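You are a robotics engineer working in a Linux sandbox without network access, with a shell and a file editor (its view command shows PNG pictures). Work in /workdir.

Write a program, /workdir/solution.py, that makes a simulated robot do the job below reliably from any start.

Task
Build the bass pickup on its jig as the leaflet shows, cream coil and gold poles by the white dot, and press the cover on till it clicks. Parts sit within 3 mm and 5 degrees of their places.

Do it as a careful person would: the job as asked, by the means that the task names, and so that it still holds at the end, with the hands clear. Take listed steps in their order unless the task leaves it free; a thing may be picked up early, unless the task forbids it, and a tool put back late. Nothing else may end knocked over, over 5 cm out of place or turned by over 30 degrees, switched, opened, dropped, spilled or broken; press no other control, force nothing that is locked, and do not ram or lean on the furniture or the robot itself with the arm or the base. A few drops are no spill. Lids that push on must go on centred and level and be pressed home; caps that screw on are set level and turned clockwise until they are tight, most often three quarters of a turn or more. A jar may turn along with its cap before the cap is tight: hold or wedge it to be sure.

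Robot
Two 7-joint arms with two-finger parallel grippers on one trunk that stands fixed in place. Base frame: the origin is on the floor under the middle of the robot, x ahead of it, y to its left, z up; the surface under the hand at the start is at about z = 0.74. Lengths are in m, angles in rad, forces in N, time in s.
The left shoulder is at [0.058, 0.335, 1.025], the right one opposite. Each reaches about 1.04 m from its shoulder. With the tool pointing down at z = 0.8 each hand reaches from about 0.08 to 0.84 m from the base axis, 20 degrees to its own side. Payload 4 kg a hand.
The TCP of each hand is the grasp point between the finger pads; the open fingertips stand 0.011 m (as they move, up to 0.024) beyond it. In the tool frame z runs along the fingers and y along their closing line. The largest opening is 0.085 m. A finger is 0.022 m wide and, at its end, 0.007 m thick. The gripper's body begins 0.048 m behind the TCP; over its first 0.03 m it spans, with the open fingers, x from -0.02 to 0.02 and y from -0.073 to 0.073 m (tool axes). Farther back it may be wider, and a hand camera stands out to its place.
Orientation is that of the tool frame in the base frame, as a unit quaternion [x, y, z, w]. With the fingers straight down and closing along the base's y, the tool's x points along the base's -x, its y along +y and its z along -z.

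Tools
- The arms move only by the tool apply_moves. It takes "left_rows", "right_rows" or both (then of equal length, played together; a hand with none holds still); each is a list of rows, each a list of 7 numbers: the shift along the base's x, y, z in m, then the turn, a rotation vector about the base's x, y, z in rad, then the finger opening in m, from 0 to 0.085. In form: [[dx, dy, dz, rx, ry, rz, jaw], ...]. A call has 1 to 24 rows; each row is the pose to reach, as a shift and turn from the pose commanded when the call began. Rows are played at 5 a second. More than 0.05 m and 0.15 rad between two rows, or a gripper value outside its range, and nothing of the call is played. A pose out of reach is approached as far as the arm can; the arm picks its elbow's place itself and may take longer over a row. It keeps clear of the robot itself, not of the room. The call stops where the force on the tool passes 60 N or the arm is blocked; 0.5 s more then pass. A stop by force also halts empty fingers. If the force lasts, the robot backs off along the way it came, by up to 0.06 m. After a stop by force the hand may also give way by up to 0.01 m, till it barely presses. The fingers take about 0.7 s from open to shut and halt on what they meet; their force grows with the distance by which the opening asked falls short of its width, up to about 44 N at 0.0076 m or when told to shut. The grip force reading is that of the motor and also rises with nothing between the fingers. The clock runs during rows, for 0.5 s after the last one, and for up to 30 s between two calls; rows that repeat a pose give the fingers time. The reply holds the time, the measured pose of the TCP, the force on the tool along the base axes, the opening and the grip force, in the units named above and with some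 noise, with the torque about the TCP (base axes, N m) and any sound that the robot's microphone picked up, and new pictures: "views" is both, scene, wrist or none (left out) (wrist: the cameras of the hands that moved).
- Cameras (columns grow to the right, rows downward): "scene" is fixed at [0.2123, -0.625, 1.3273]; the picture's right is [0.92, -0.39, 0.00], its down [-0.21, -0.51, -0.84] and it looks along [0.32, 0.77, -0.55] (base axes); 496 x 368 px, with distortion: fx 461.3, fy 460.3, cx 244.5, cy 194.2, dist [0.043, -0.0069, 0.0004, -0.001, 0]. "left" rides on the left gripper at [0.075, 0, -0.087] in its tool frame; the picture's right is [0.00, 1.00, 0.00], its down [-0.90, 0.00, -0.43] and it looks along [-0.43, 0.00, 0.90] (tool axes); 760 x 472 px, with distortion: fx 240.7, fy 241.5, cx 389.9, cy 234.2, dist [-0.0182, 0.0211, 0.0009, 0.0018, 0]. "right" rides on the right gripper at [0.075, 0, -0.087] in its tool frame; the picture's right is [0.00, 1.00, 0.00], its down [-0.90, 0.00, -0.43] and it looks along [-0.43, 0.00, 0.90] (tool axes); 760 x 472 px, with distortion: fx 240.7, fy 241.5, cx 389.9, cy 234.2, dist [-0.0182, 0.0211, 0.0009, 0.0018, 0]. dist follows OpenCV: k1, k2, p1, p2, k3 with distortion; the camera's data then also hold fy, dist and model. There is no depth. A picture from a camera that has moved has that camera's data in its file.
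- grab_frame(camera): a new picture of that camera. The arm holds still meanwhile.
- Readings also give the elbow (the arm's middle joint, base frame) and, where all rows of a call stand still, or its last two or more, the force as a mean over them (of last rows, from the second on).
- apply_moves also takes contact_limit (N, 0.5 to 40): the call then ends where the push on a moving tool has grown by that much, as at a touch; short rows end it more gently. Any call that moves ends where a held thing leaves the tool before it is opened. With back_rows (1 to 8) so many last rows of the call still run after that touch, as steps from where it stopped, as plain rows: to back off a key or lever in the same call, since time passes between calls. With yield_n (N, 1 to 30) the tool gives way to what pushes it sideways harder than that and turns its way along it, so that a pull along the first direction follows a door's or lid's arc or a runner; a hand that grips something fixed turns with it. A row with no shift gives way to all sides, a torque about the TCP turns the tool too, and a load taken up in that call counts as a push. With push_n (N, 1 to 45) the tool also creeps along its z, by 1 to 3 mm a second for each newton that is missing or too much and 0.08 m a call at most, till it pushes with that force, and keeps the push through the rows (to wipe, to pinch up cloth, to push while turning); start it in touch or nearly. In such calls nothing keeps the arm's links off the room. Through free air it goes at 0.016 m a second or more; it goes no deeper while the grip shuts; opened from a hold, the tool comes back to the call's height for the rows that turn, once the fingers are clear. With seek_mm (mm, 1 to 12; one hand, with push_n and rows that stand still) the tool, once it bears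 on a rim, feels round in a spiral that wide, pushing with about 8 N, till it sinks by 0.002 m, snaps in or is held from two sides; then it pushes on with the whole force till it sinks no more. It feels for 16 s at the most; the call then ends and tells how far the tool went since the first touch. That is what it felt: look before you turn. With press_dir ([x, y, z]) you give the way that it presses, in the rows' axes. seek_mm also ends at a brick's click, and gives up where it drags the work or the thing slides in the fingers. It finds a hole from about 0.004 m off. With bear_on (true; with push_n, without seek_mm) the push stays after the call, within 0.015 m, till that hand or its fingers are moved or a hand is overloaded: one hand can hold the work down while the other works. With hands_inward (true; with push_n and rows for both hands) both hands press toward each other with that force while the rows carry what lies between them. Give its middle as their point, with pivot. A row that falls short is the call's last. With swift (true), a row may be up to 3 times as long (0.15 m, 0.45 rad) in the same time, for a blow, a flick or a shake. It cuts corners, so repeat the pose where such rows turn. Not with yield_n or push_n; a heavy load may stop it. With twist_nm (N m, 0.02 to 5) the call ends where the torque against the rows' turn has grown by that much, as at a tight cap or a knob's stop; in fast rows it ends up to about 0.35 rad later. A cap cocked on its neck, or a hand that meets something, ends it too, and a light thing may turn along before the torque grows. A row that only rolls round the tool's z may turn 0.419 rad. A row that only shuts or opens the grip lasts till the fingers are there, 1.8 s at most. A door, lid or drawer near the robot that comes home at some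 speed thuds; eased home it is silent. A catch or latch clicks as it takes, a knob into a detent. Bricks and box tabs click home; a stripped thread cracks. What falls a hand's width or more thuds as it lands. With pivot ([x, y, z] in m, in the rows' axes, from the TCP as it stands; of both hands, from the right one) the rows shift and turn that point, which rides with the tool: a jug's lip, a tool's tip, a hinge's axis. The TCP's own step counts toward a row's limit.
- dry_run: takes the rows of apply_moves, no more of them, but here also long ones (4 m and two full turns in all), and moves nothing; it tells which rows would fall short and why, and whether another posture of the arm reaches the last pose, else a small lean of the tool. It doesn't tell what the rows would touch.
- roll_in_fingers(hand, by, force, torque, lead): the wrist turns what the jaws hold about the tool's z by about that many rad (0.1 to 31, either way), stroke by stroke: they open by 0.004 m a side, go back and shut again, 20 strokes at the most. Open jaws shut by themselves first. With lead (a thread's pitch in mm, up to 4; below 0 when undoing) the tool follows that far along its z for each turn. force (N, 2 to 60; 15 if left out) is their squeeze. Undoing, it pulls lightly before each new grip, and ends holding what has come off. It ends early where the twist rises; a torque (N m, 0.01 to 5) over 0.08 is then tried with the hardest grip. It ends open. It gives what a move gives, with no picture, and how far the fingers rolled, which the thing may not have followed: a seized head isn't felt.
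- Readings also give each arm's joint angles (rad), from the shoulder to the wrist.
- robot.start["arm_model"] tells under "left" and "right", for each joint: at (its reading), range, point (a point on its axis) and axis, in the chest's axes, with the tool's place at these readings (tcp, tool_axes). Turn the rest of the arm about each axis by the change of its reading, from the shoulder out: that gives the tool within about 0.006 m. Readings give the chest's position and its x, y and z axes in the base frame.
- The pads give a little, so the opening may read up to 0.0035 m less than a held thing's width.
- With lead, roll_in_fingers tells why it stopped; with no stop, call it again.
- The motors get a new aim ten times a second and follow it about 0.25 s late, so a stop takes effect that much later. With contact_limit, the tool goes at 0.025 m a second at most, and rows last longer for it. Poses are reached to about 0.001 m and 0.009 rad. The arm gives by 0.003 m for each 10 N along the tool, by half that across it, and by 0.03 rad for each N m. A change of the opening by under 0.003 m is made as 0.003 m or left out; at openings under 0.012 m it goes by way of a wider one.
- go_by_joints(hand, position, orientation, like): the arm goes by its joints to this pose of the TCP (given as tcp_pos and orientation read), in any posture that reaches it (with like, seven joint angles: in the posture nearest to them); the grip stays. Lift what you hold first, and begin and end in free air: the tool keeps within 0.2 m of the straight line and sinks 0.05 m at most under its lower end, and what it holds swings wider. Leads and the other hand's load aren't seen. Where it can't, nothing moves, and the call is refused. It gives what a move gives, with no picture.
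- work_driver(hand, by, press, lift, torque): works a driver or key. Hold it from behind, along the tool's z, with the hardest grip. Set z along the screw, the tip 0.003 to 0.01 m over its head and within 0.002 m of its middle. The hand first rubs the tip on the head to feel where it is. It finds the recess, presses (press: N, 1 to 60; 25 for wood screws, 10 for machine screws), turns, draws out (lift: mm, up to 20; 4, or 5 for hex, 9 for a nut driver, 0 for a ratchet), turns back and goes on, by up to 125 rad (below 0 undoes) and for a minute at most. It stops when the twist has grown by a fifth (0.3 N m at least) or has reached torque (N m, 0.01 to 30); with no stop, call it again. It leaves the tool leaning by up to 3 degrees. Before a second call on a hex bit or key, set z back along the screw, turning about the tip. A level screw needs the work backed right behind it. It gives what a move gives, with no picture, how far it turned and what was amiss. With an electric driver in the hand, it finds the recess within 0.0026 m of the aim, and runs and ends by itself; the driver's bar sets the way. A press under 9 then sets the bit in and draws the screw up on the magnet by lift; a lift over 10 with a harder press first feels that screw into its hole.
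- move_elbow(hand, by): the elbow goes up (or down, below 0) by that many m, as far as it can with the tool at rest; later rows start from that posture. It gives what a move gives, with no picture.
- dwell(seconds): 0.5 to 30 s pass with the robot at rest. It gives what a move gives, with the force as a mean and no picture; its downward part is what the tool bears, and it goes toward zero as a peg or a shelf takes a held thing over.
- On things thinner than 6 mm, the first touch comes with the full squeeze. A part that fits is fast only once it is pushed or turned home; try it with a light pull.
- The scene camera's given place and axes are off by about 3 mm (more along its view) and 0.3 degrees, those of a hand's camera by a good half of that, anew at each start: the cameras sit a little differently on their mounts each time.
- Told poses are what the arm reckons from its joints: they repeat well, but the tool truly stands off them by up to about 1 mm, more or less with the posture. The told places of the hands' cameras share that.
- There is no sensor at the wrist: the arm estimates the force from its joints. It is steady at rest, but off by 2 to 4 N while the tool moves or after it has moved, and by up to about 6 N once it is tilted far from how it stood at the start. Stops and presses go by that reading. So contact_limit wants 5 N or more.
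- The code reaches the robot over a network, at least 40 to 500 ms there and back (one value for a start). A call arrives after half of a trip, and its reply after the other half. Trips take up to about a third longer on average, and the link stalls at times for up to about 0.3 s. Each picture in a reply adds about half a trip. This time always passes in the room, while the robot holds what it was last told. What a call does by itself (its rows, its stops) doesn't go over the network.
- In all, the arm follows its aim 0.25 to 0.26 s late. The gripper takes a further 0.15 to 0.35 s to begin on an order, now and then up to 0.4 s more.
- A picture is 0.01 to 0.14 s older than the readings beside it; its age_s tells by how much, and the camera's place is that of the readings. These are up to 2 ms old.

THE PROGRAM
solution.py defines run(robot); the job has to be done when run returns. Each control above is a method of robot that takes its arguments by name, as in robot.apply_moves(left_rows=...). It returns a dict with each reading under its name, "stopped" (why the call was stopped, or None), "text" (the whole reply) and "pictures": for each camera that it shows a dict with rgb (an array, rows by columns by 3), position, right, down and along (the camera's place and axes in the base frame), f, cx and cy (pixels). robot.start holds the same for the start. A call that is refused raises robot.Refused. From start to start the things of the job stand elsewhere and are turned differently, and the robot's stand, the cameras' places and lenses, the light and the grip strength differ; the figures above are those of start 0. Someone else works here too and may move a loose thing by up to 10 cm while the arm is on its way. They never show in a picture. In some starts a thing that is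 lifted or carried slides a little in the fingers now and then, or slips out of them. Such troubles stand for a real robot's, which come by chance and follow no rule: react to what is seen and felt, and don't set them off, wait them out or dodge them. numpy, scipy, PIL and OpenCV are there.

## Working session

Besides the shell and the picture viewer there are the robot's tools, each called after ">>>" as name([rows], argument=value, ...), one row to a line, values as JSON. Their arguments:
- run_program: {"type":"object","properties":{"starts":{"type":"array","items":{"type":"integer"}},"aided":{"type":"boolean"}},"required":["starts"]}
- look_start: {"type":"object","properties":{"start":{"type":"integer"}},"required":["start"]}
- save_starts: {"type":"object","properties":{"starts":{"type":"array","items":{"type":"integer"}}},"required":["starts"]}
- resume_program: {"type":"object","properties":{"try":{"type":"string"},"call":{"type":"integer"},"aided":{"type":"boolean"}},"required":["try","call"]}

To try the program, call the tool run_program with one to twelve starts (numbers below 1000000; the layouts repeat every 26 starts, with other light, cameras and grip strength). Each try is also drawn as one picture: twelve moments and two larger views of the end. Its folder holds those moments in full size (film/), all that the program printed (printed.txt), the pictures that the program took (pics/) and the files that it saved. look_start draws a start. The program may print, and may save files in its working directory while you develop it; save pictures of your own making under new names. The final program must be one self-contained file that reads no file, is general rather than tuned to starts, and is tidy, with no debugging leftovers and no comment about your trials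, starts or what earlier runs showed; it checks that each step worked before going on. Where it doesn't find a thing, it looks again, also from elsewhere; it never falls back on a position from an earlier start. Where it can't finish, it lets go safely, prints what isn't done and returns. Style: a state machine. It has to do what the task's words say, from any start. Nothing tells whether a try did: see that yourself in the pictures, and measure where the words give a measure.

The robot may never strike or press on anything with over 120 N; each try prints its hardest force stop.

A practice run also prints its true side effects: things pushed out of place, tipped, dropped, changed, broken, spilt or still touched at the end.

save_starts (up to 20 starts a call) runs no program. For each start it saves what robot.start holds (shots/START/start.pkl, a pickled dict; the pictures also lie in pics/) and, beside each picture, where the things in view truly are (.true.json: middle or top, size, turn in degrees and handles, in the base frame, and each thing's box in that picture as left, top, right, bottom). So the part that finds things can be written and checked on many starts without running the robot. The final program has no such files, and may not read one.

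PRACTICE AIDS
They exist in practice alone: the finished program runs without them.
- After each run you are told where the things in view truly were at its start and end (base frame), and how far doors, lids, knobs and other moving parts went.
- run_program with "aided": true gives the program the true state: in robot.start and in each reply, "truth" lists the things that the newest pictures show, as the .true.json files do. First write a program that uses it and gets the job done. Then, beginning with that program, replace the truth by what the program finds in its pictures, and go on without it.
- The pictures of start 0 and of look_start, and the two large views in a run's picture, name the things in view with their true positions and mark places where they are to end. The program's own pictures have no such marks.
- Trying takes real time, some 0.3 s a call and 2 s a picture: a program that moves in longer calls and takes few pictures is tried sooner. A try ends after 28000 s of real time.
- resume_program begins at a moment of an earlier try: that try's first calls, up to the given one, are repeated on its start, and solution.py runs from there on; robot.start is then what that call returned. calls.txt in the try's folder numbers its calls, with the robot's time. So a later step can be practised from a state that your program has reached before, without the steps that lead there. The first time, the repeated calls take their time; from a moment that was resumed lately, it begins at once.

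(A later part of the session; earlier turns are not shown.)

```bash
cd /workdir; grep -v "knurled\|switch tip" lst.txt | sed -n '106,420p' | sed 's/\[0.01, 0.01, 0.022\]//; s/ pole piece//; s/\[0.086, 0.022, 0.013\]//; s/\[0.74, 0.7[0-9]*\]//;s/\[0.064, 0.012, 0.006\]//;s/\[0.12, 0.05, 0.018\]//;s/\[0.092, 0.05, 0.021\]//;s/\[0.144, 0.072, 0.015\]//' | awk '/^==/{printf "\n%s\n",$0; next}{$1=$1; printf "%s; ",$0}' | sed 's/, 0.751\]/]/g; s/, /,/g' | cut -c1-700
```

```text
== 7 [0.451,0.0909,1.0373] [0.4855,-0.2451,0.9989] [ 0.3006 -0.7816  1.3936]
black coil [0.714,0.137,0.746] -97.0 0; brass base plate [0.578,0.08,0.749] 88.0 0; cream coil [0.653,0.052,0.746] -83.0 0; ferrite bar [0.697,-0.085,0.743] 3.0 0; gold [0.445,-0.25] -37.0 0; gold [0.561,-0.388] 2.0 0; gold [0.708,-0.338] 7.0 0; gold [0.754,-0.314] 20.0 0; pickup cover [0.712,-0.227] 92.0 0; pickup leaflet [0.882,-0.115,0.873] [0.42,0.193,0.265] -90.0 0 [0.74,1.005]; pole holder [0.573,-0.28,0.747] 0.0 0; silver [0.413,-0.22] 105.0 0; silver [0.48,-0.193] -129.0 0; silver [0.714,-0.141] -61.0 0; silver [0.725,-0.044] -137.0 0; 
== 8 [0.4872,0.2404,1.0474] [0.5303,-0.117,1.0227] [0.1991 1.0013 1.6505]
black coil [0.701,0.159,0.746] 57.0 0; brass base plate [0.455,0.304,0.749] -74.0 0; cream coil [0.616,0.325,0.746] -92.0 0; ferrite bar [0.543,0.237,0.743] -100.0 0; gold [0.32,-0.039] -44.0 0; gold [0.438,-0.212] 101.0 0; gold [0.476,0.115] 20.0 0; gold [0.553,-0.174] -106.0 0; pickup cover [0.704,-0.117] 89.0 0; pole holder [0.573,-0.08,0.747] 0.0 0; silver [0.381,0.136] -14.0 0; silver [0.429,0.095] 55.0 0; silver [0.517,0.221,0.745] 85.0 90 [0.739,0.75]; silver [0.731,-0.049] 113.0 0; 
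== 9 [0.5108,0.1845,1.0109] [0.5452,-0.3103,0.9871] [ 0.3849 -0.0061  1.7402]
black coil [0.753,0.057,0.746] 147.0 0; brass base plate [0.636,0.218,0.749] -76.0 0; cream coil [0.772,0.203,0.746] 157.0 0; ferrite bar [0.433,0.192,0.743] -72.0 0; gold [0.517,-0.211] 140.0 0; gold [0.529,-0.254] 151.0 0; gold [0.538,0.072] -15.0 0; gold [0.637,-0.245] 7.0 0; pickup cover [0.764,-0.211] -174.0 0; pole holder [0.623,-0.18,0.747] 0.0 0; silver [0.535,-0.107] 3.0 0; silver [0.537,-0.057] -110.0 0; silver [0.552,0.126] 159.0 0; silver [0.556,0.028] 81.0 0; 
== 10 [0.5292,0.1222,1.0235] [0.5349,-0.3276,1.0107] [ 0.1994 -1.0873  1.597 ]
black coil [0.678,0.026,0.746] 89.0 0; brass base plate [0.439,0.037,0.749] -148.0 0; cream coil [0.589,0.042,0.746] 137.0 0; ferrite bar [0.729,0.075,0.743] 97.0 0; gold [0.475,-0.07] -171.0 0; gold [0.476,-0.137] -43.0 0; gold [0.695,-0.23] 25.0 0; gold [0.755,-0.029] 159.0 0; pickup cover [0.718,-0.332] -71.0 0; pole holder [0.573,-0.28,0.747] 0.0 0; silver [0.446,-0.13] 124.0 0; silver [0.605,0.112] -157.0 0; silver [0.723,-0.153] -86.0 0; silver [0.755,-0.147] -47.0 0; 
== 11 [0.5021,0.2076,1.0045] [0.5141,-0.1752,0.9885] [ 0.23   -0.8579  1.6784]
black coil [0.769,0.101,0.746] -95.0 0; brass base plate [0.562,0.125,0.749] 36.0 0; cream coil [0.693,0.087,0.746] -133.0 0; ferrite bar [0.446,0.036,0.743] -49.0 0; gold [0.512,0.01] -141.0 0; gold [0.57,0.026] -171.0 0; gold [0.701,-0.028] -151.0 0; gold [0.729,-0.318] -159.0 0; pickup cover [0.756,-0.217] -111.0 0; pole holder [0.623,-0.23,0.747] 0.0 0; silver [0.481,-0.19] -64.0 0; silver [0.504,-0.04] 21.0 0; silver [0.731,-0.061] 12.0 0; silver [0.756,0.016] -87.0 0; 
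== 12 [0.4661,0.2796,1.0237] [0.5329,-0.1061,1.012] [ 0.2542 -0.6561  1.3317]
black coil [0.572,0.186,0.746] -39.0 0; brass base plate [0.647,0.296,0.749] 159.0 0; cream coil [0.696,0.185,0.746] -33.0 0; ferrite bar [0.443,0.203,0.743] -82.0 0; gold [0.416,-0.039] -45.0 0; gold [0.457,0.145] 61.0 0; gold [0.674,-0.099] -18.0 0; gold [0.764,0.137] 16.0 0; pickup cover [0.733,-0.038] -91.0 0; pickup leaflet [0.884,0.03,0.873] [0.42,0.193,0.265] -90.0 0 [0.74,1.005]; pole holder [0.573,-0.13,0.747] 0.0 0; silver [0.367,0.135] -43.0 0; silver [0.417,0.01] 43.0 0; silver [0.421,-0.086] -164.0 0; silver [0.708,-0.183] -103.0 0; 
== 13 [0.5128,0.3609,1.0038] [0.4577,-0.047,1.0139] [ 0.1976 -0.5042  1.49  ]
black coil [0.599,0.316,0.746] 5.0 0; brass base plate [0.454,0.295,0.749] 38.0 0; cream coil [0.686,0.203,0.746] -111.0 0; ferrite bar [0.373,0.048,0.743] 76.0 0; gold [0.414,-0.059] 140.0 0; gold [0.523,0.193] -13.0 0; gold [0.664,0.058] -140.0 0; gold [0.703,0.056] 173.0 0; pickup cover [0.687,-0.017] -62.0 0; pole holder [0.573,-0.13,0.747] 0.0 0; silver [0.637,0.228] -59.0 0; silver [0.644,-0.216] -46.0 0; silver [0.713,0.127] 145.0 0; silver [0.8,-0.157] -69.0 0; 
== 14 [0.517,0.1662,1.0397] [0.4874,-0.2407,1.0107] [ 0.2962 -0.622   1.4654]
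black coil [0.706,0.077,0.746] -159.0 0; brass base plate [0.444,0.065,0.749] -65.0 0; cream coil [0.546,0.127,0.746] 108.0 0; ferrite bar [0.502,-0.075,0.743] 80.0 0; gold [0.416,-0.197] -152.0 0; gold [0.568,0.045] 5.0 0; gold [0.716,-0.234] -159.0 0; gold [0.734,-0.013] 70.0 0; pickup cover [0.705,-0.131] 145.0 0; pole holder [0.573,-0.23,0.747] 0.0 0; silver [0.451,-0.224] 71.0 0; silver [0.454,-0.153] 168.0 0; silver [0.464,-0.059] -155.0 0; silver [0.68,-0.213] -89.0 0; 
== 15 [0.4911,0.3892,1.0073] [0.5357,-0.0909,0.9913] [0.3968 0.2881 1.7501]
black coil [0.793,0.347,0.746] 84.0 0; brass base plate [0.6,0.288,0.749] -161.0 0; cream coil [0.723,0.253,0.746] -100.0 0; ferrite bar [0.765,0.086,0.743] -9.0 0; gold [0.563,0.193] 14.0 0; gold [0.581,0.056] 82.0 0; gold [0.684,0.187] 84.0 0; gold [0.688,-0.17] 156.0 0; pickup cover [0.767,-0.011] 97.0 0; pole holder [0.623,-0.08,0.747] 0.0 0; silver [0.487,0.039] 66.0 0; silver [0.491,-0.026] 53.0 0; silver [0.658,0.199] 84.0 0; silver [0.714,0.183] -24.0 0; 
== 16 [0.4795,0.256,1.0044] [0.4302,-0.1627,1.0662] [ 0.1414 -0.587   1.4208]
black coil [0.699,0.139,0.746] -129.0 0; brass base plate [0.394,0.066,0.749] 55.0 0; cream coil [0.548,0.319,0.746] -42.0 0; ferrite bar [0.501,0.009,0.743] -60.0 0; gold [0.482,0.134] -128.0 0; gold [0.502,0.206] 25.0 0; gold [0.673,-0.211] -172.0 0; gold [0.824,-0.155] -147.0 0; pickup cover [0.699,-0.084] -86.0 0; pickup leaflet [0.85,0.098,0.873] [0.42,0.193,0.265] -91.0 0 [0.74,1.005]; pole holder [0.573,-0.13,0.747] 0.0 0; silver [0.444,-0.155] -160.0 0; silver [0.53,0.172] 163.0 0; silver [0.582,0.167] -159.0 0; silver [0.712,0.07] -170.0 0; 
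== 17 [0.5268,0.1328,1.0062] [0.4231,-0.1788,1.0844] [ 0.2105 -0.8799  1.6928]
black coil [0.777,0.115,0.746] 48.0 0; brass base plate [0.46,-0.134,0.749] -147.0 0; cream coil [0.684,0.132,0.746] 52.0 0; ferrite bar [0.554,0.022,0.743] -171.0 0; gold [0.495,-0.229] 179.0 0; gold [0.548,-0.104] -32.0 0; gold [0.558,-0.133] -117.0 0; gold [0.699,-0.063] 143.0 0; pickup cover [0.774,-0.033] -100.0 0; pole holder [0.623,-0.18,0.747] 0.0 0; silver [0.499,0.033] 111.0 0; silver [0.537,0.019,0.757] 23.0 0 [0.746,0.768]; silver [0.548,-0.032] 54.0 0; silver [0.775,-0.242] -151.0 0; 
== 18 [0.5187,0.1598,1.0332] [0.5015,-0.2102,1.0478] [ 0.4334 -0.6093  1.5225]
black coil [0.706,0.241,0.746] 95.0 0; brass base plate [0.478,0.214,0.749] 109.0 0; cream coil [0.769,0.124,0.746] 155.0 0; ferrite bar [0.531,0.007,0.743] -136.0 0; gold [0.677,-0.29] 0.0 0; gold [0.767,0.018] 70.0 0; gold [0.778,-0.23] -87.0 0; gold [0.779,-0.259] 66.0 0; pickup cover [0.759,-0.073] -49.0 0; pole holder [0.623,-0.18,0.747] 0.0 0; silver [0.458,-0.19] 140.0 0; silver [0.476,-0.275] 163.0 0; silver [0.53,-0.125] -75.0 0; silver [0.641,0.113] 164.0 0; 
== 19 [0.497,0.2193,0.9859] [0.5032,-0.2058,1.0031] [ 0.257  -0.6347  1.5028]
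black coil [0.643,0.224,0.746] -15.0 0; brass base plate [0.709,0.029,0.749] -49.0 0; cream coil [0.514,0.185,0.746] -69.0 0; ferrite bar [0.747,-0.086,0.743] -114.0 0; gold [0.386,-0.057] -74.0 0; gold [0.43,-0.183] 49.0 0; gold [0.473,-0.138] 108.0 0; gold [0.588,-0.106] 131.0 0; pickup cover [0.705,-0.229] -69.0 0; pole holder [0.573,-0.18,0.747] 0.0 0; silver [0.424,-0.238] 35.0 0; silver [0.432,0.019] 142.0 0; silver [0.531,-0.005] 11.0 0; silver [0.662,-0.058] 179.0 0; 
== 20 [0.5,0.2121,1.0198] [0.499,-0.215,1.0069] [0.2547 0.0248 1.686 ]
black coil [0.72,0.236,0.746] 15.0 0; brass base plate [0.546,0.236,0.749] -69.0 0; cream coil [0.63,0.139,0.746] -100.0 0; ferrite bar [0.489,0.055,0.743] 94.0 0; gold [0.451,0.005] 72.0 0; gold [0.491,-0.058] -33.0 0; gold [0.627,-0.125] -139.0 0; gold [0.685,0.006] -145.0 0; pickup cover [0.701,-0.189] 105.0 0; pole holder [0.573,-0.18,0.747] 0.0 0; silver [0.423,-0.044] 13.0 0; silver [0.576,-0.253] 116.0 0; silver [0.706,-0.032] 76.0 0; silver [0.724,0.156] 96.0 0; 
== 21 [0.4227,0.1819,1.0655] [0.4428,-0.1239,1.0441] [ 0.3861 -0.5937  1.4263]
black coil [0.714,0.076,0.746] 3.0 0; brass base plate [0.584,0.312,0.749] 71.0 0; cream coil [0.58,0.205,0.746] 20.0 0; ferrite bar [0.752,0.152,0.743] 99.0 0; gold [0.47,0.063] 150.0 0; gold [0.509,-0.206] 161.0 0; gold [0.68,-0.168] 94.0 0; gold [0.747,-0.147] 173.0 0; pickup cover [0.702,-0.018] 66.0 0; pole holder [0.573,-0.13,0.747] 0.0 0; silver [0.418,0.008] 177.0 0; silver [0.609,0.151] -88.0 0; silver [0.655,0.141] 81.0 0; silver [0.693,-0.127] 50.0 0; 
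== 22 [0.4521,0.0848,1.0402] [0.5025,-0.2921,1.0016] [0.4546 0.6463 1.4133]
black coil [0.767,-0.082,0.746] 70.0 0; brass base plate [0.6,0.2,0.749] 104.0 0; cream coil [0.621,0.077,0.746] 54.0 0; ferrite bar [0.534,0.01,0.743] 160.0 0; gold [0.435,-0.091] 133.0 0; gold [0.544,-0.084] -37.0 0; gold [0.556,-0.301] 148.0 0; gold [0.667,-0.167] 26.0 0; pickup cover [0.77,-0.247] -115.0 0; pole holder [0.623,-0.23,0.747] 0.0 0; silver [0.496,-0.217] 92.0 0; silver [0.508,-0.047] 121.0 0; silver [0.667,-0.298] 79.0 0; silver [0.72,-0.029] -8.0 0; 
== 23 [0.3747,0.0317,1.0344] [0.5671,-0.3988,0.9861] [0.4149 0.4553 1.5654]
black coil [0.729,-0.031,0.746] 95.0 0; brass base plate [0.428,-0.145,0.749] 41.0 0; cream coil [0.618,0.012,0.746] -172.0 0; ferrite bar [0.473,-0.025,0.743] -47.0 0; gold [0.505,-0.293] -45.0 0; gold [0.693,-0.382] -97.0 0; gold [0.772,-0.112] 159.0 0; gold [0.835,-0.289] 44.0 0; pickup cover [0.752,-0.246] -78.0 0; pole holder [0.623,-0.28,0.747] 0.0 0; silver [0.481,-0.331] 164.0 0; silver [0.557,-0.112] 100.0 0; silver [0.584,-0.351] -49.0 0; silver [0.77,-0.143] 95.0 0; 
== 24 [0.5214,0.154,1.0122] [0.5372,-0.3236,0.994] [0.4376 0.6165 1.3685]
black coil [0.768,-0.077,0.746] -144.0 0; brass base plate [0.482,0.133,0.749] -83.0 0; cream coil [0.727,0.064,0.746] -161.0 0; ferrite bar [0.639,0.128,0.743] -167.0 0; gold [0.523,-0.031] 112.0 0; gold [0.54,-0.153] 106.0 0; gold [0.592,0.056] 174.0 0; gold [0.735,-0.348] -23.0 0; pickup cover [0.766,-0.188] 97.0 0; pole holder [0.623,-0.23,0.747] 0.0 0; silver [0.485,0.035] -162.0 0; silver [0.486,-0.115] -143.0 0; silver [0.538,0.079] -150.0 0; silver [0.697,-0.062] 167.0 0; 
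== 25 [0.485,0.349,0.9951] [0.3761,-0.0234,1.0782] [ 0.2842 -0.5728  1.3965]
black coil [0.676,0.267,0.746] 114.0 0; brass base plate [0.491,0.249,0.749] -89.0 0; cream coil [0.568,0.364,0.746] -163.0 0; ferrite bar [0.594,0.213,0.743] -58.0 0; gold [0.463,0.027] -107.0 0; gold [0.515,0.003] -7.0 0; gold [0.653,-0.143] -114.0 0; gold [0.706,0.122] 175.0 0; pickup cover [0.729,0.053] 96.0 0; pole holder [0.573,-0.08,0.747] 0.0 0; silver [0.48,0.114] 35.0 0; silver [0.554,-0.2] -161.0 0; silver [0.595,0.204,0.757] -28.0 0 [0.746,0.768]; silver [0.758,-0.161] 35.0 0; 
```

```bash
cd /workdir; mkdir -p v; python3 -c "
import pickle,numpy as np,cv2
ims=[pickle.load(open(f'shots/{s}/start.pkl','rb'))['pictures']['scene']['rgb'] for s in range(26)]
print([i.shape for i in ims])
for k in range(3):
    sub=ims[k*9:k*9+9]
    while len(sub)<9: sub.append(np.zeros_like(ims[0]))
    sub=[cv2.resize(i,(496,368)) for i in sub]
    M=np.vstack([np.hstack(sub[r*3:r*3+3]) for r in range(3)])
    cv2.imwrite(f'v/scenes{k}.png',M[...,::-1])
"
```

```text
[(368, 496, 3), (368, 496, 3), (368, 496, 3), (368, 496, 3), (368, 496, 3), (368, 496, 3), (368, 496, 3), (368, 496, 3), (368, 496, 3), (368, 496, 3), (368, 496, 3), (368, 496, 3), (368, 496, 3), (368, 496, 3), (368, 496, 3), (368, 496, 3), (368, 496, 3), (368, 496, 3), (368, 496, 3), (368, 496, 3), (368, 496, 3), (368, 496, 3), (368, 496, 3), (368, 496, 3), (368, 496, 3), (368, 496, 3)]
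```

View /workdir/v/scenes0.png

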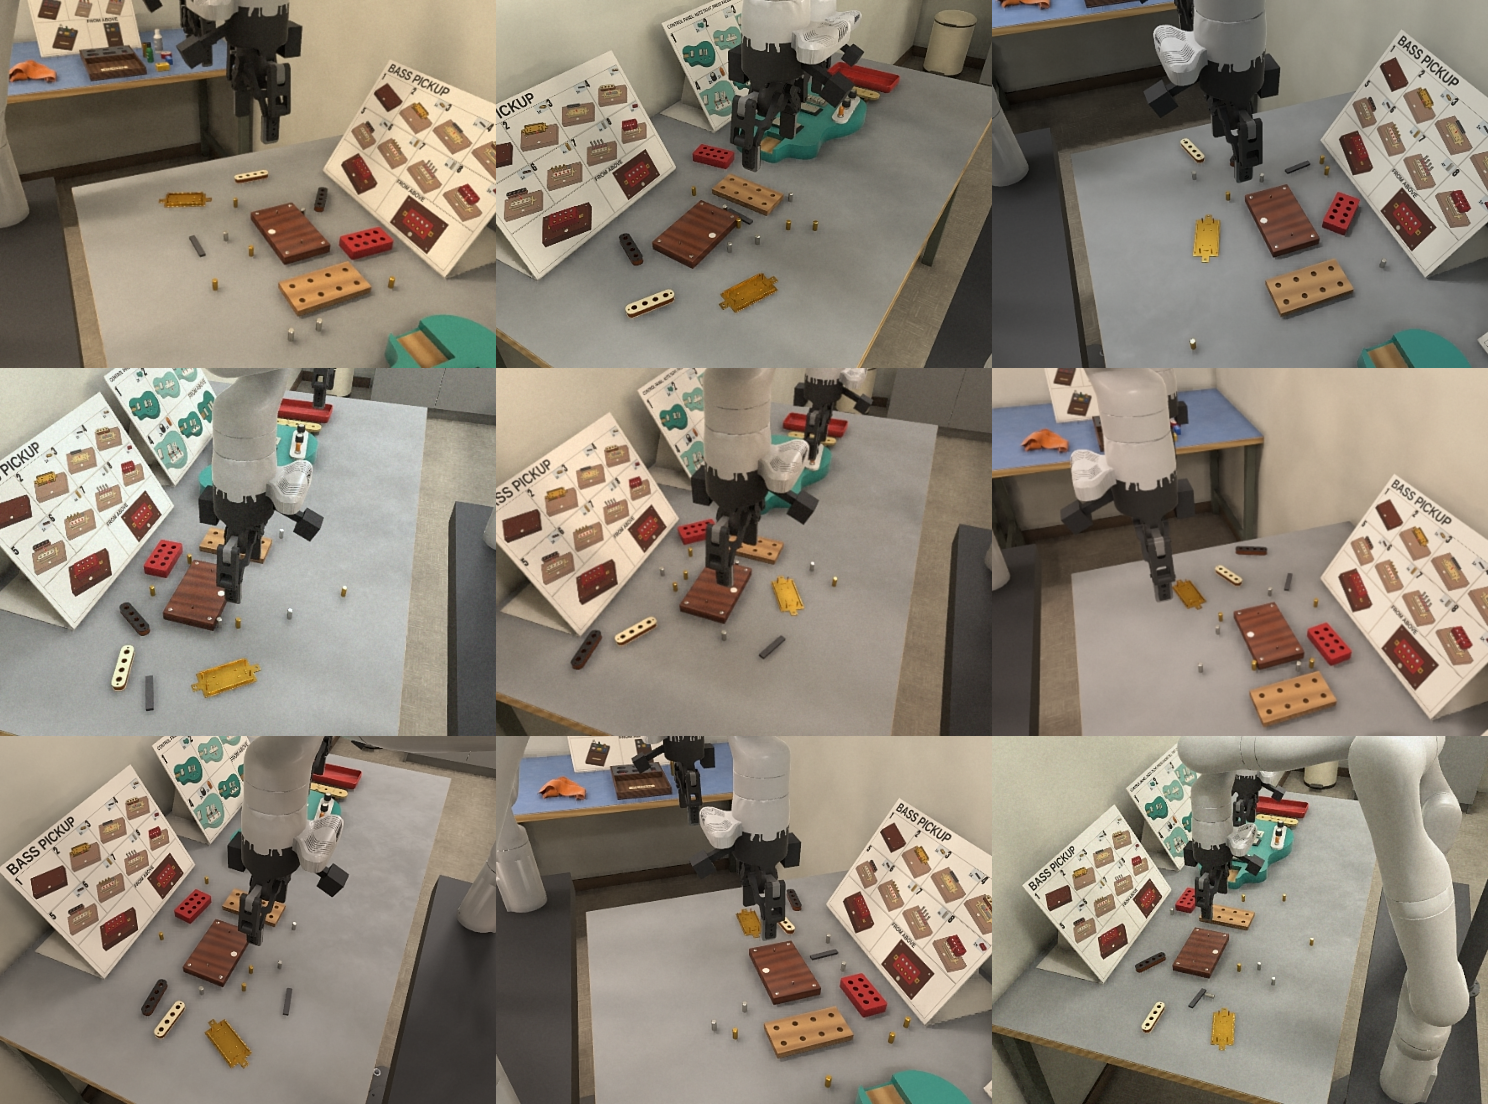

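```bash
cd /workdir; cat > base.py <<'E'
import numpy as np, cv2, pickle
from scipy.spatial.transform import Rotation as Rot
DOWN = Rot.from_quat([0,1,0,0])
def ori(yaw=0., pitch=0.):
    return Rot.from_euler('z',yaw)*Rot.from_euler('y',-pitch)*DOWN
class Rig:
    def __init__(s, robot):
        s.r=robot; s.last=robot.start; s.jaw={'left':.085,'right':.085}
    def pos(s,h): return np.array(s.last[h+'_tcp_pos'])
    def rot(s,h): return Rot.from_quat(s.last[h+'_orientation'])
    def move(s,h,p=None,R=None,jaw=None,step=.04,astep=.14,hold=1,**kw):
        p0,R0=s.pos(h),s.rot(h)
        p=p0 if p is None else np.array(p,float); R=R0 if R is None else R
        if jaw is not None: s.jaw[h]=jaw
        d=p-p0; w=(R*R0.inv()).as_rotvec()
        n=max(1,int(np.ceil(max(np.linalg.norm(d)/step,np.linalg.norm(w)/astep))))
        if n>22:
            s.move(h,p0+d/2,Rot.from_rotvec(w/2)*R0,jaw,step,astep,0); return s.move(h,p,R,jaw,step,astep,hold,**kw)
        rows=[[*map(float,d*k/n),*map(float,w*k/n),s.jaw[h]] for k in range(1,n+1)]
        rows+= [rows[-1]]*hold
        s.last=s.r.apply_moves(**{h+'_rows':rows},**kw)
        print(h,'->',np.round(p,4),'got',s.pos(h),'ang',round(float((s.rot(h)*R.inv()).magnitude()),4),'F',s.last[h+'_ft_force'],'w',s.last[h+'_width'],s.last['stopped'],'t',s.last['time'])
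        return s.last
    def shot(s,h):
        r=s.r.grab_frame(camera=h); return r
E
cat base.py > solution.py; cat >> solution.py <<'E'
def run(robot):
    g=Rig(robot)
    g.move('left',[0.45,0.45,1.06])
    r=g.shot('right'); print({k:v for k,v in r.items() if k!='pictures'})
    # leaflet
    for y in (-0.03,0.05,0.13,0.2):
        for (x,z) in ((0.76,0.93),(0.80,1.02)):
            g.move('right',[x,y,z],ori(0,np.radians(50)))
            g.shot('right')
    g.move('right',[0.6,0.03,0.95],ori())
    # jig
    g.move('right',[0.60,0.03,0.80],ori()); g.shot('right')
    g.move('right',[0.46,0.239,0.90],ori())
    g.move('right',[0.46,0.239,0.79],ori()); g.shot('right')
    g.move('right',[0.46,0.239,0.80],ori(np.radians(70))); g.shot('right')
    g.move('right',[0.63,0.268,0.79],ori()); g.shot('right')
    g.move('right',[0.72,0.117,0.79],ori()); g.shot('right')
    g.move('right',[0.72,-0.058,0.80],ori()); g.shot('right')
    g.move('right',[0.44,0.07,0.79],ori()); g.shot('right')
    g.move('right',[0.44,0.07,0.95],ori())
E
```

```text
(no output)
```

>>> run_program(starts=[0], aided=true)

```text
start 0: the program ran to its end; ended at 41 s after 35 calls; force stops 0; side effects: none; picture: runs/004_start0/film.png
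truly, at the start (base frame, m): brass base plate middle [0.43, 0.239, 0.749], turned 160.0 degrees; ferrite bar middle [0.404, 0.07, 0.743], turned 92.0 degrees; cream coil middle [0.607, 0.268, 0.746], turned 177.0 degrees; black coil middle [0.713, 0.117, 0.746], turned 52.0 degrees; gold pole piece middle [0.686, -0.168, 0.751], turned -69.0 degrees; gold pole piece middle [0.398, -0.053, 0.751], turned 13.0 degrees; gold pole piece middle [0.526, 0.172, 0.751], turned -147.0 degrees; gold pole piece middle [0.492, 0.006, 0.751], turned -131.0 degrees; silver pole piece middle [0.645, 0.078, 0.751], turned -160.0 degrees; silver pole piece middle [0.52, -0.202, 0.751], turned -104.0 degrees; silver pole piece middle [0.47, -0.202, 0.751], turned 155.0 degrees; silver pole piece middle [0.464, 0.068, 0.751], turned 156.0 degrees; pickup cover middle [0.71, -0.058, 0.751], turned 178.0 degrees; pole holder middle [0.573, -0.13, 0.747], turned 0.0 degrees
truly, at the end (base frame, m): brass base plate middle [0.43, 0.239, 0.749], turned 160.0 degrees; ferrite bar middle [0.404, 0.07, 0.743], turned 92.0 degrees; cream coil middle [0.607, 0.268, 0.746], turned 177.0 degrees; black coil middle [0.713, 0.117, 0.746], turned 52.0 degrees; gold pole piece middle [0.686, -0.168, 0.751], turned -69.0 degrees; gold pole piece middle [0.398, -0.053, 0.751], turned 13.0 degrees; gold pole piece middle [0.526, 0.172, 0.751], turned -147.0 degrees; gold pole piece middle [0.492, 0.006, 0.751], turned -131.0 degrees; silver pole piece middle [0.645, 0.078, 0.751], turned -160.0 degrees; silver pole piece middle [0.52, -0.202, 0.751], turned -104.0 degrees; silver pole piece middle [0.47, -0.202, 0.751], turned 155.0 degrees; silver pole piece middle [0.464, 0.068, 0.751], turned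 156.0 degrees; pickup cover middle [0.71, -0.058, 0.751], turned 178.0 degrees; pole holder middle [0.573, -0.13, 0.747], turned 0.0 degrees
, 0.762]}, {'name': 'silver pole piece', 'centre': [0.47, -0.202, 0.751], 'size': [0.01, 0.01, 0.022], 'yaw': 155.0, 'tilt': 0, 'foot_top_z': [0.74, 0.762]}, {'name': 'silver pole piece', 'centre': [0.464, 0.068, 0.751], 'size': [0.01, 0.01, 0.022], 'yaw': 156.0, 'tilt': 0, 'foot_top_z': [0.74, 0.762]}, {'name': 'pickup cover', 'centre': [0.71, -0.058, 0.751], 'size': [0.092, 0.05, 0.021], 'yaw': 178.0, 'tilt': 0, 'foot_top_z': [0.74, 0.761]}, {'name': 'pole holder', 'centre': [0.573, -0.13, 0.747], 'size': [0.144, 0.072, 0.015], 'yaw': 0.0, 'tilt': 0, 'foot_top_z': [0.74, 0.755]}]}
right -> [ 0.76 -0.03  0.93] got [ 0.7602 -0.0308  0.9302] ang 0.004 F [-0.4, 5.7, -1.1] w 0.0851 None t 4.8
right -> [ 0.8  -0.03  1.02] got [ 0.7993 -0.0297  1.0197] ang 0.0034 F [-2.8, 2.4, -0.2] w 0.0851 None t 6.4
right -> [0.76 0.05 0.93] got [0.7602 0.0503 0.9298] ang 0.0034 F [-2.5, 3.3, -1.2] w 0.0851 None t 8.1
right -> [0.8  0.05 1.02] got [0.8001 0.0498 1.0205] ang 0.0065 F [-2.8, 1.6, 0.4] w 0.0851 None t 9.5
right -> [0.76 0.13 0.93] got [0.7602 0.1303 0.9295] ang 0.001 F [-4.2, 2.1, 0.0] w 0.0851 None t 11.2
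right -> [0.8  0.13 1.02] got [0.7991 0.1297 1.0204] ang 0.0022 F [-3.3, 1.9, 0.2] w 0.0851 None t 12.8
right -> [0.76 0.2  0.93] got [0.7606 0.2005 0.9298] ang 0.0041 F [-2.9, 2.3, -0.1] w 0.0851 None t 14.5
right -> [0.8  0.2  1.02] got [0.7831 0.1986 0.9834] ang 0.003 F [-2.9, 1.1, 1.0] w 0.0851 None t 15.9
right -> [0.6  0.03 0.95] got [0.6004 0.0309 0.9509] ang 0.0066 F [-1.3, 1.7, 0.2] w 0.0851 None t 18.6
right -> [0.6  0.03 0.8 ] got [0.6003 0.0297 0.799 ] ang 0.0049 F [-2.7, 1.2, -0.7] w 0.0851 None t 20.1
right -> [0.46  0.239 0.9  ] got [0.4592 0.239  0.9001] ang 0.0035 F [-2.2, 0.7, 0.1] w 0.0851 None t 22.6
right -> [0.46  0.239 0.79 ] got [0.4603 0.2385 0.7897] ang 0.0028 F [0.0, 0.6, -0.5] w 0.0851 None t 23.9
right -> [0.46  0.239 0.8  ] got [0.4602 0.2393 0.8002] ang 0.0042 F [-0.9, 1.4, -0.5] w 0.0851 None t 27.2
right -> [0.63  0.268 0.79 ] got [0.5102 0.2474 0.7971] ang 0.8584 F [-2.6, 0.4, 1.2] w 0.0851 None t 28.7
right -> [0.72  0.117 0.79 ] got [0.5384 0.2273 0.7956] ang 0.7348 F [-4.2, 1.7, 0.9] w 0.0851 None t 33.6
right -> [ 0.72  -0.058  0.8  ] got [ 0.7202 -0.0582  0.8003] ang 0.0075 F [-4.7, -0.5, -0.2] w 0.0851 None t 36.5
right -> [0.44 0.07 0.79] got [0.4403 0.0704 0.7907] ang 0.0082 F [-2.6, 1.0, 0.6] w 0.0851 None t 39.1
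right -> [0.44 0.07 0.95] got [0.4401 0.0698 0.95  ] ang 0.0082 F [-3.2, 1.1, -0.4] w 0.0851 None t 40.7
```

```bash
cd /workdir/runs/004_start0; ls . pics; head -c 1500 printed.txt; cat calls.txt | cut -c1-250 | head -50
```

```text
.:
calls.txt
film
film.png
pics
printed.txt
solution.py

pics:
000_left.json
000_left.png
000_right.json
000_right.png
000_scene.json
000_scene.png
002_right.json
002_right.png
004_right.json
004_right.png
007_right.json
007_right.png
009_right.json
009_right.png
011_right.json
011_right.png
013_right.json
013_right.png
016_right.json
016_right.png
018_right.json
018_right.png
020_right.json
020_right.png
024_right.json
024_right.png
028_right.json
028_right.png
030_right.json
030_right.png
032_right.json
032_right.png
035_right.json
035_right.png
037_right.json
037_right.png
040_right.json
040_right.png
left -> [0.45 0.45 1.06] got [0.4494 0.4502 1.0603] ang 0.002 F [-0.4, -0.3, 0.1] w 0.0851 None t 2.1
{'stopped': None, 'text': 'taken', 'taken': '', 'truth': [{'name': 'brass base plate', 'centre': [0.43, 0.239, 0.749], 'size': [0.12, 0.05, 0.018], 'yaw': 160.0, 'tilt': 0, 'foot_top_z': [0.74, 0.757]}, {'name': 'ferrite bar', 'centre': [0.404, 0.07, 0.743], 'size': [0.064, 0.012, 0.006], 'yaw': 92.0, 'tilt': 0, 'foot_top_z': [0.74, 0.746]}, {'name': 'cream coil', 'centre': [0.607, 0.268, 0.746], 'size': [0.086, 0.022, 0.013], 'yaw': 177.0, 'tilt': 0, 'foot_top_z': [0.74, 0.753]}, {'name': 'black coil', 'centre': [0.713, 0.117, 0.746], 'size': [0.086, 0.022, 0.013], 'yaw': 52.0, 'tilt': 0, 'foot_top_z': [0.74, 0.753]}, {'name': 'gold pole piece', 'centre': [0.686, -0.168, 0.751], 'size': [0.01, 0.01, 0.022], 'yaw': -69.0, 'tilt': 0, 'foot_top_z': [0.74, 0.762]}, {'name': 'gold pole piece', 'centre': [0.398, -0.053, 0.751], 'size': [0.01, 0.01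, 0.022], 'yaw': 13.0, 'tilt': 0, 'foot_top_z': [0.74, 0.762]}, {'name': 'gold pole piece', 'centre': [0.526, 0.172, 0.751], 'size': [0.01, 0.01, 0.022], 'yaw': -147.0, 'tilt': 0, 'foot_top_z': [0.74, 0.762]}, {'name': 'gold pole piece', 'centre': [0.492, 0.006, 0.751], 'size': [0.01, 0.01, 0.022], 'yaw': -131.0, 'tilt': 0, 'foot_top_z': [0.74, 0.762]}, {'name': 'silver pole piece', 'centre': [0.645, 0.078, 0.751], 'size': [0.01, 0.01, 0.022], 'yaw': -160.0, 'tilt': 0, 'foot_top_z': [0.74, 0.762]}, {'name': 'silver pole piece', 'centre': 1 2.1 s apply_moves
2 2.2 s grab_frame
3 4.8 s apply_moves
4 4.9 s grab_frame
5 6.4 s apply_moves
6 6.5 s grab_frame
7 8.1 s apply_moves
8 8.1 s grab_frame
9 9.5 s apply_moves
10 9.6 s grab_frame
11 11.2 s apply_moves
12 11.2 s grab_frame
13 12.8 s apply_moves
14 12.8 s grab_frame
15 14.5 s apply_moves
16 14.5 s grab_frame
17 15.9 s apply_moves
18 16.0 s grab_frame
19 18.6 s apply_moves
20 20.1 s apply_moves
21 20.2 s grab_frame
22 22.6 s apply_moves
23 23.9 s apply_moves
24 24.0 s grab_frame
25 27.2 s apply_moves
26 27.3 s grab_frame
27 28.7 s apply_moves
28 28.8 s grab_frame
29 33.6 s apply_moves
30 33.7 s grab_frame
31 36.5 s apply_moves
32 36.6 s grab_frame
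33 39.1 s apply_moves
34 39.1 s grab_frame
35 40.7 s apply_moves
```

```bash
cd /workdir; python3 -c "
import cv2,numpy as np
L=[cv2.imread(f'runs/004_start0/pics/{n}_right.png')[::-1,::-1] for n in ['004','009','013','018','007','011','016','020']]
cv2.imwrite('v/a.png',np.vstack([np.hstack(L[0:2]),np.hstack(L[2:4])]))
cv2.imwrite('v/b.png',np.vstack([np.hstack(L[4:6]),np.hstack(L[6:8])]))
"
```

```text
(no output)
```

View /workdir/v/a.png

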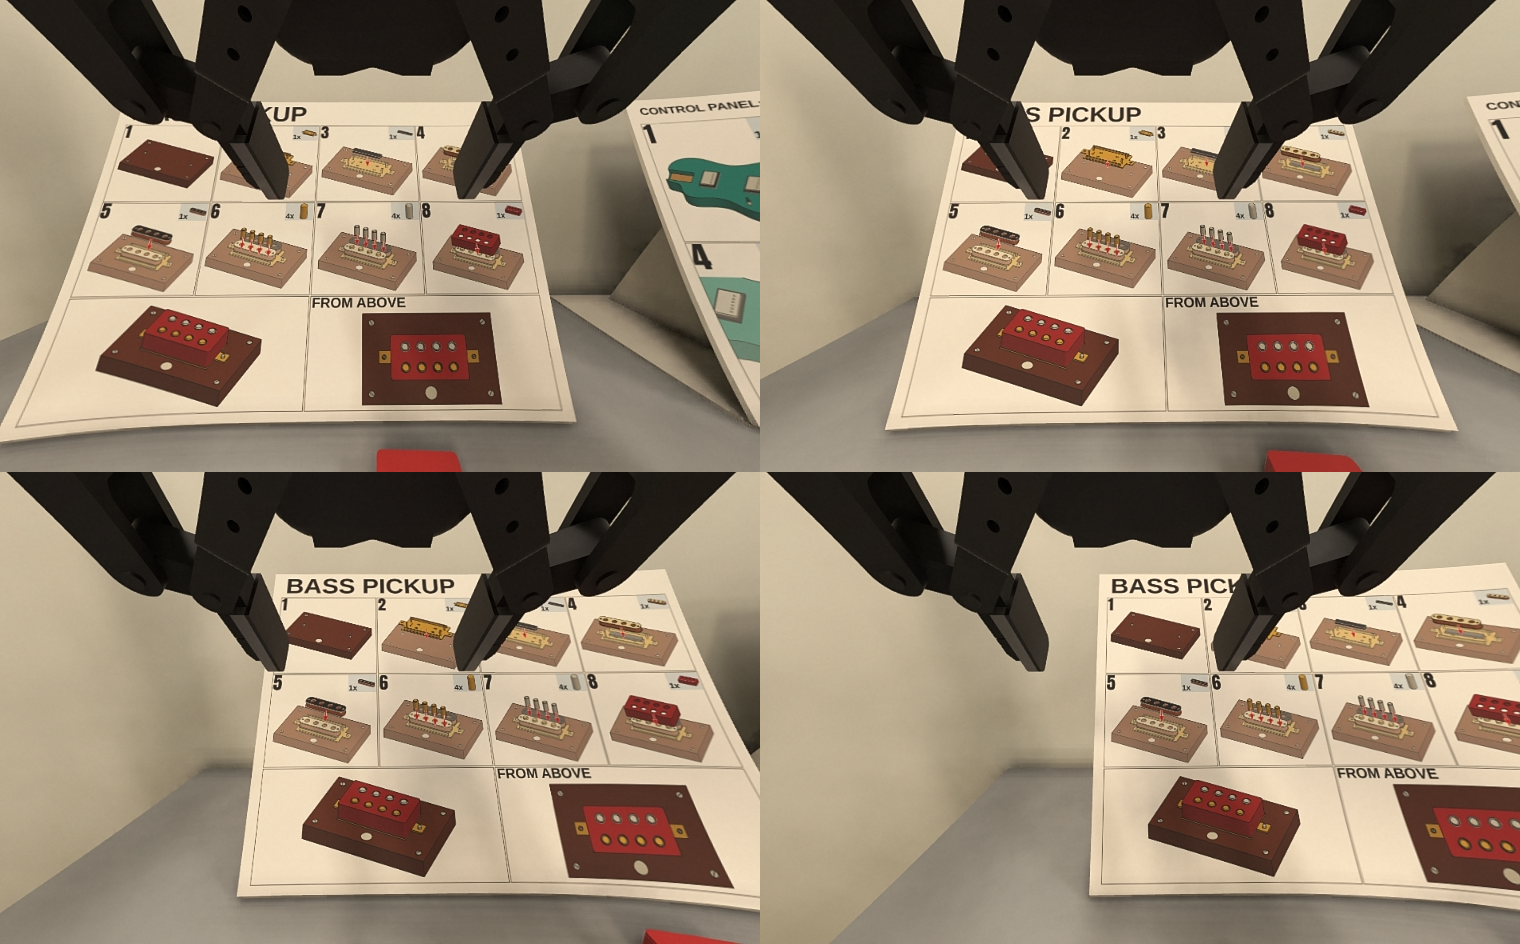

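```bash
cd /workdir; python3 -c "
import cv2,numpy as np
a=cv2.imread('runs/004_start0/pics/009_right.png')[::-1,::-1]
b=cv2.imread('runs/004_start0/pics/018_right.png')[::-1,::-1]
A=cv2.resize(a[110:420,170:630],None,fx=3.3,fy=3.3,interpolation=cv2.INTER_CUBIC)
cv2.imwrite('v/a.png',A)
L=[cv2.imread(f'runs/004_start0/pics/{n}_right.png') for n in ['024','028','030','037']]
cv2.imwrite('v/b.png',np.vstack([np.hstack(L[0:2]),np.hstack(L[2:4])]))
"
```

```text
(no output)
```

View /workdir/v/a.png

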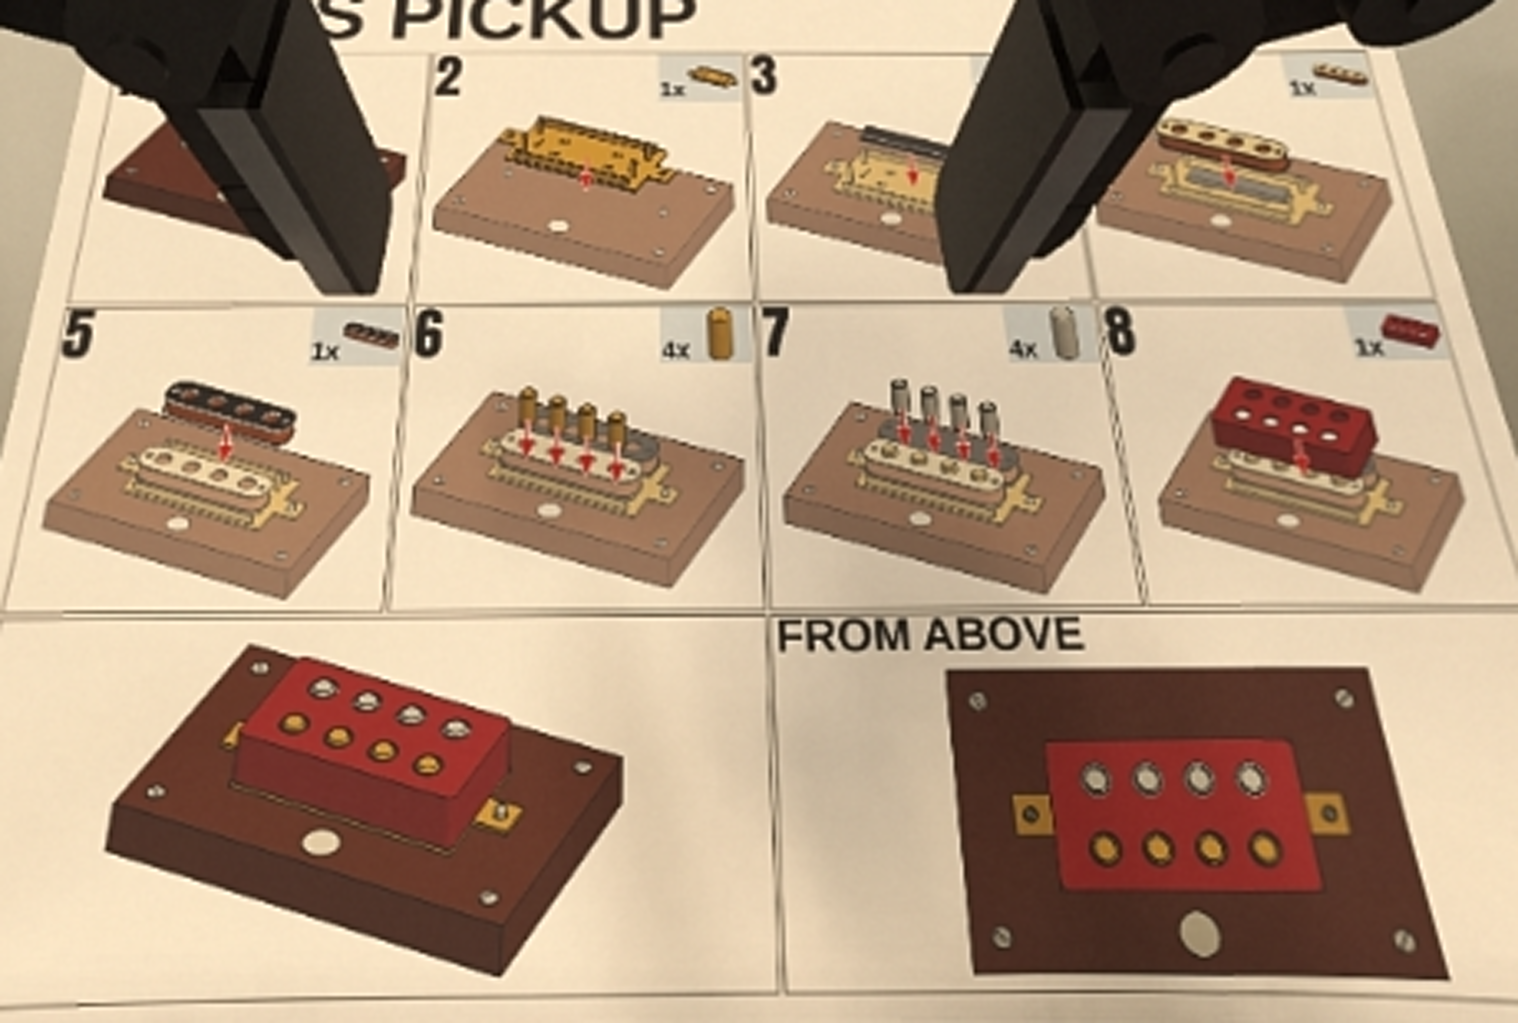

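View /workdir/v/b.png

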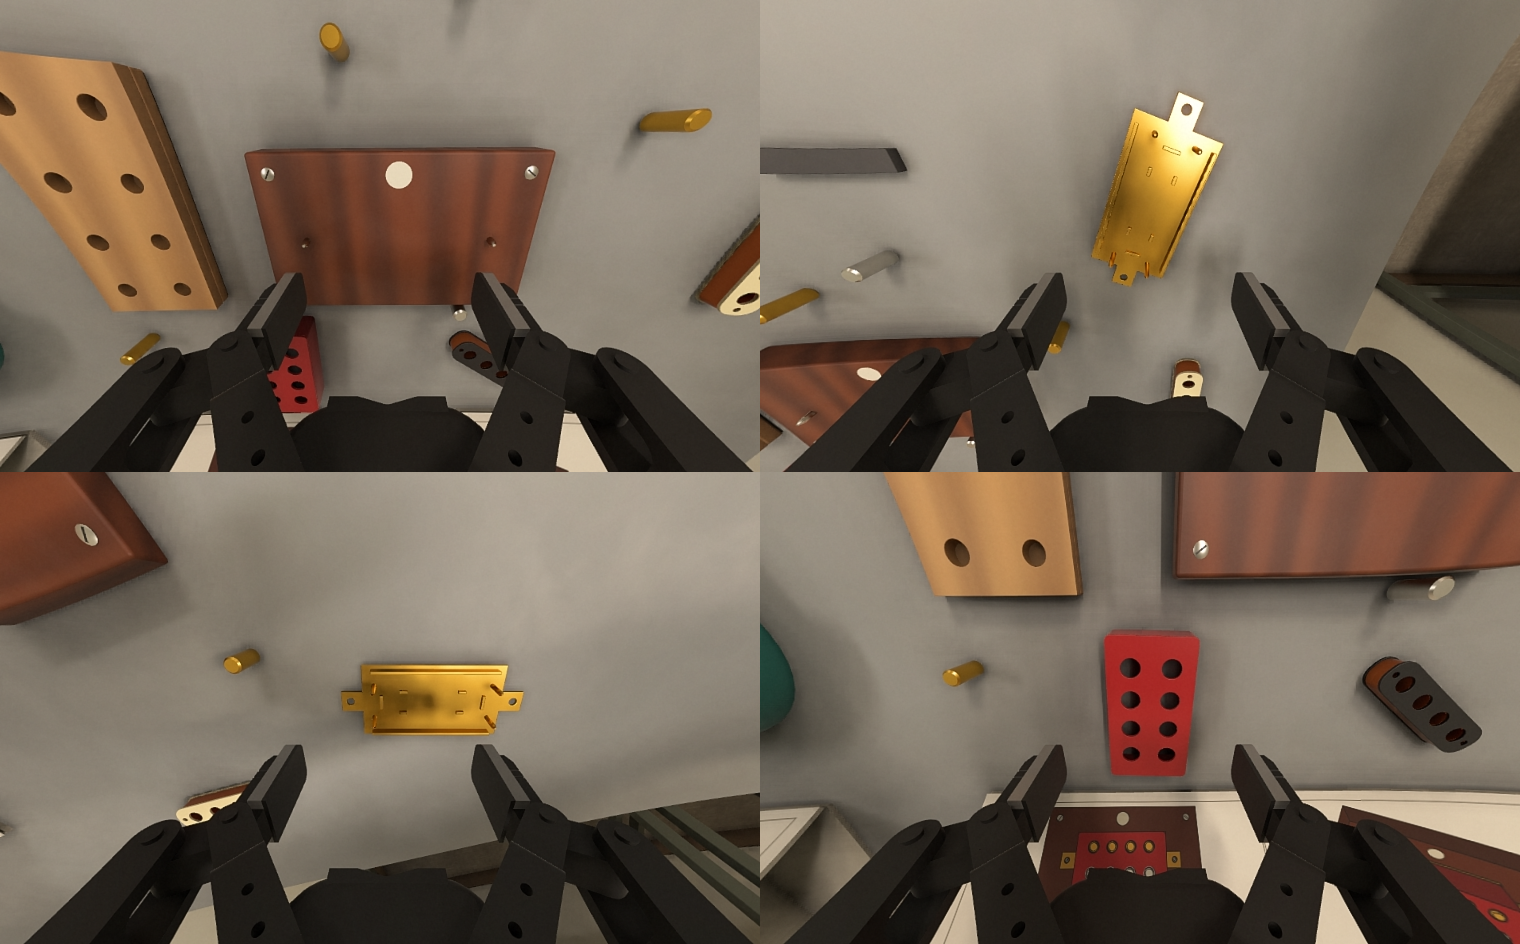

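```bash
cd /workdir; cat > crop.py <<'E'
import cv2,numpy as np,sys
def crop(f,x0,y0,x1,y1,s):
    a=cv2.imread(f); return cv2.resize(a[y0:y1,x0:x1],None,fx=s,fy=s,interpolation=cv2.INTER_CUBIC)
def tile(L,n,out):
    h=max(i.shape[0] for i in L); w=max(i.shape[1] for i in L)
    L=[np.pad(i,((0,h-i.shape[0]),(0,w-i.shape[1]),(0,0))) for i in L]
    while len(L)%n: L.append(np.zeros_like(L[0]))
    cv2.imwrite(out,np.vstack([np.hstack(L[i:i+n]) for i in range(0,len(L),n)]))
E
python3 -c "
from crop import *
P='runs/004_start0/pics/'
tile([crop(P+'028_right.png',320,85,480,295,4),crop(P+'030_right.png',330,160,540,290,4)],2,'v/a.png')
"
```

```text
(no output)
```

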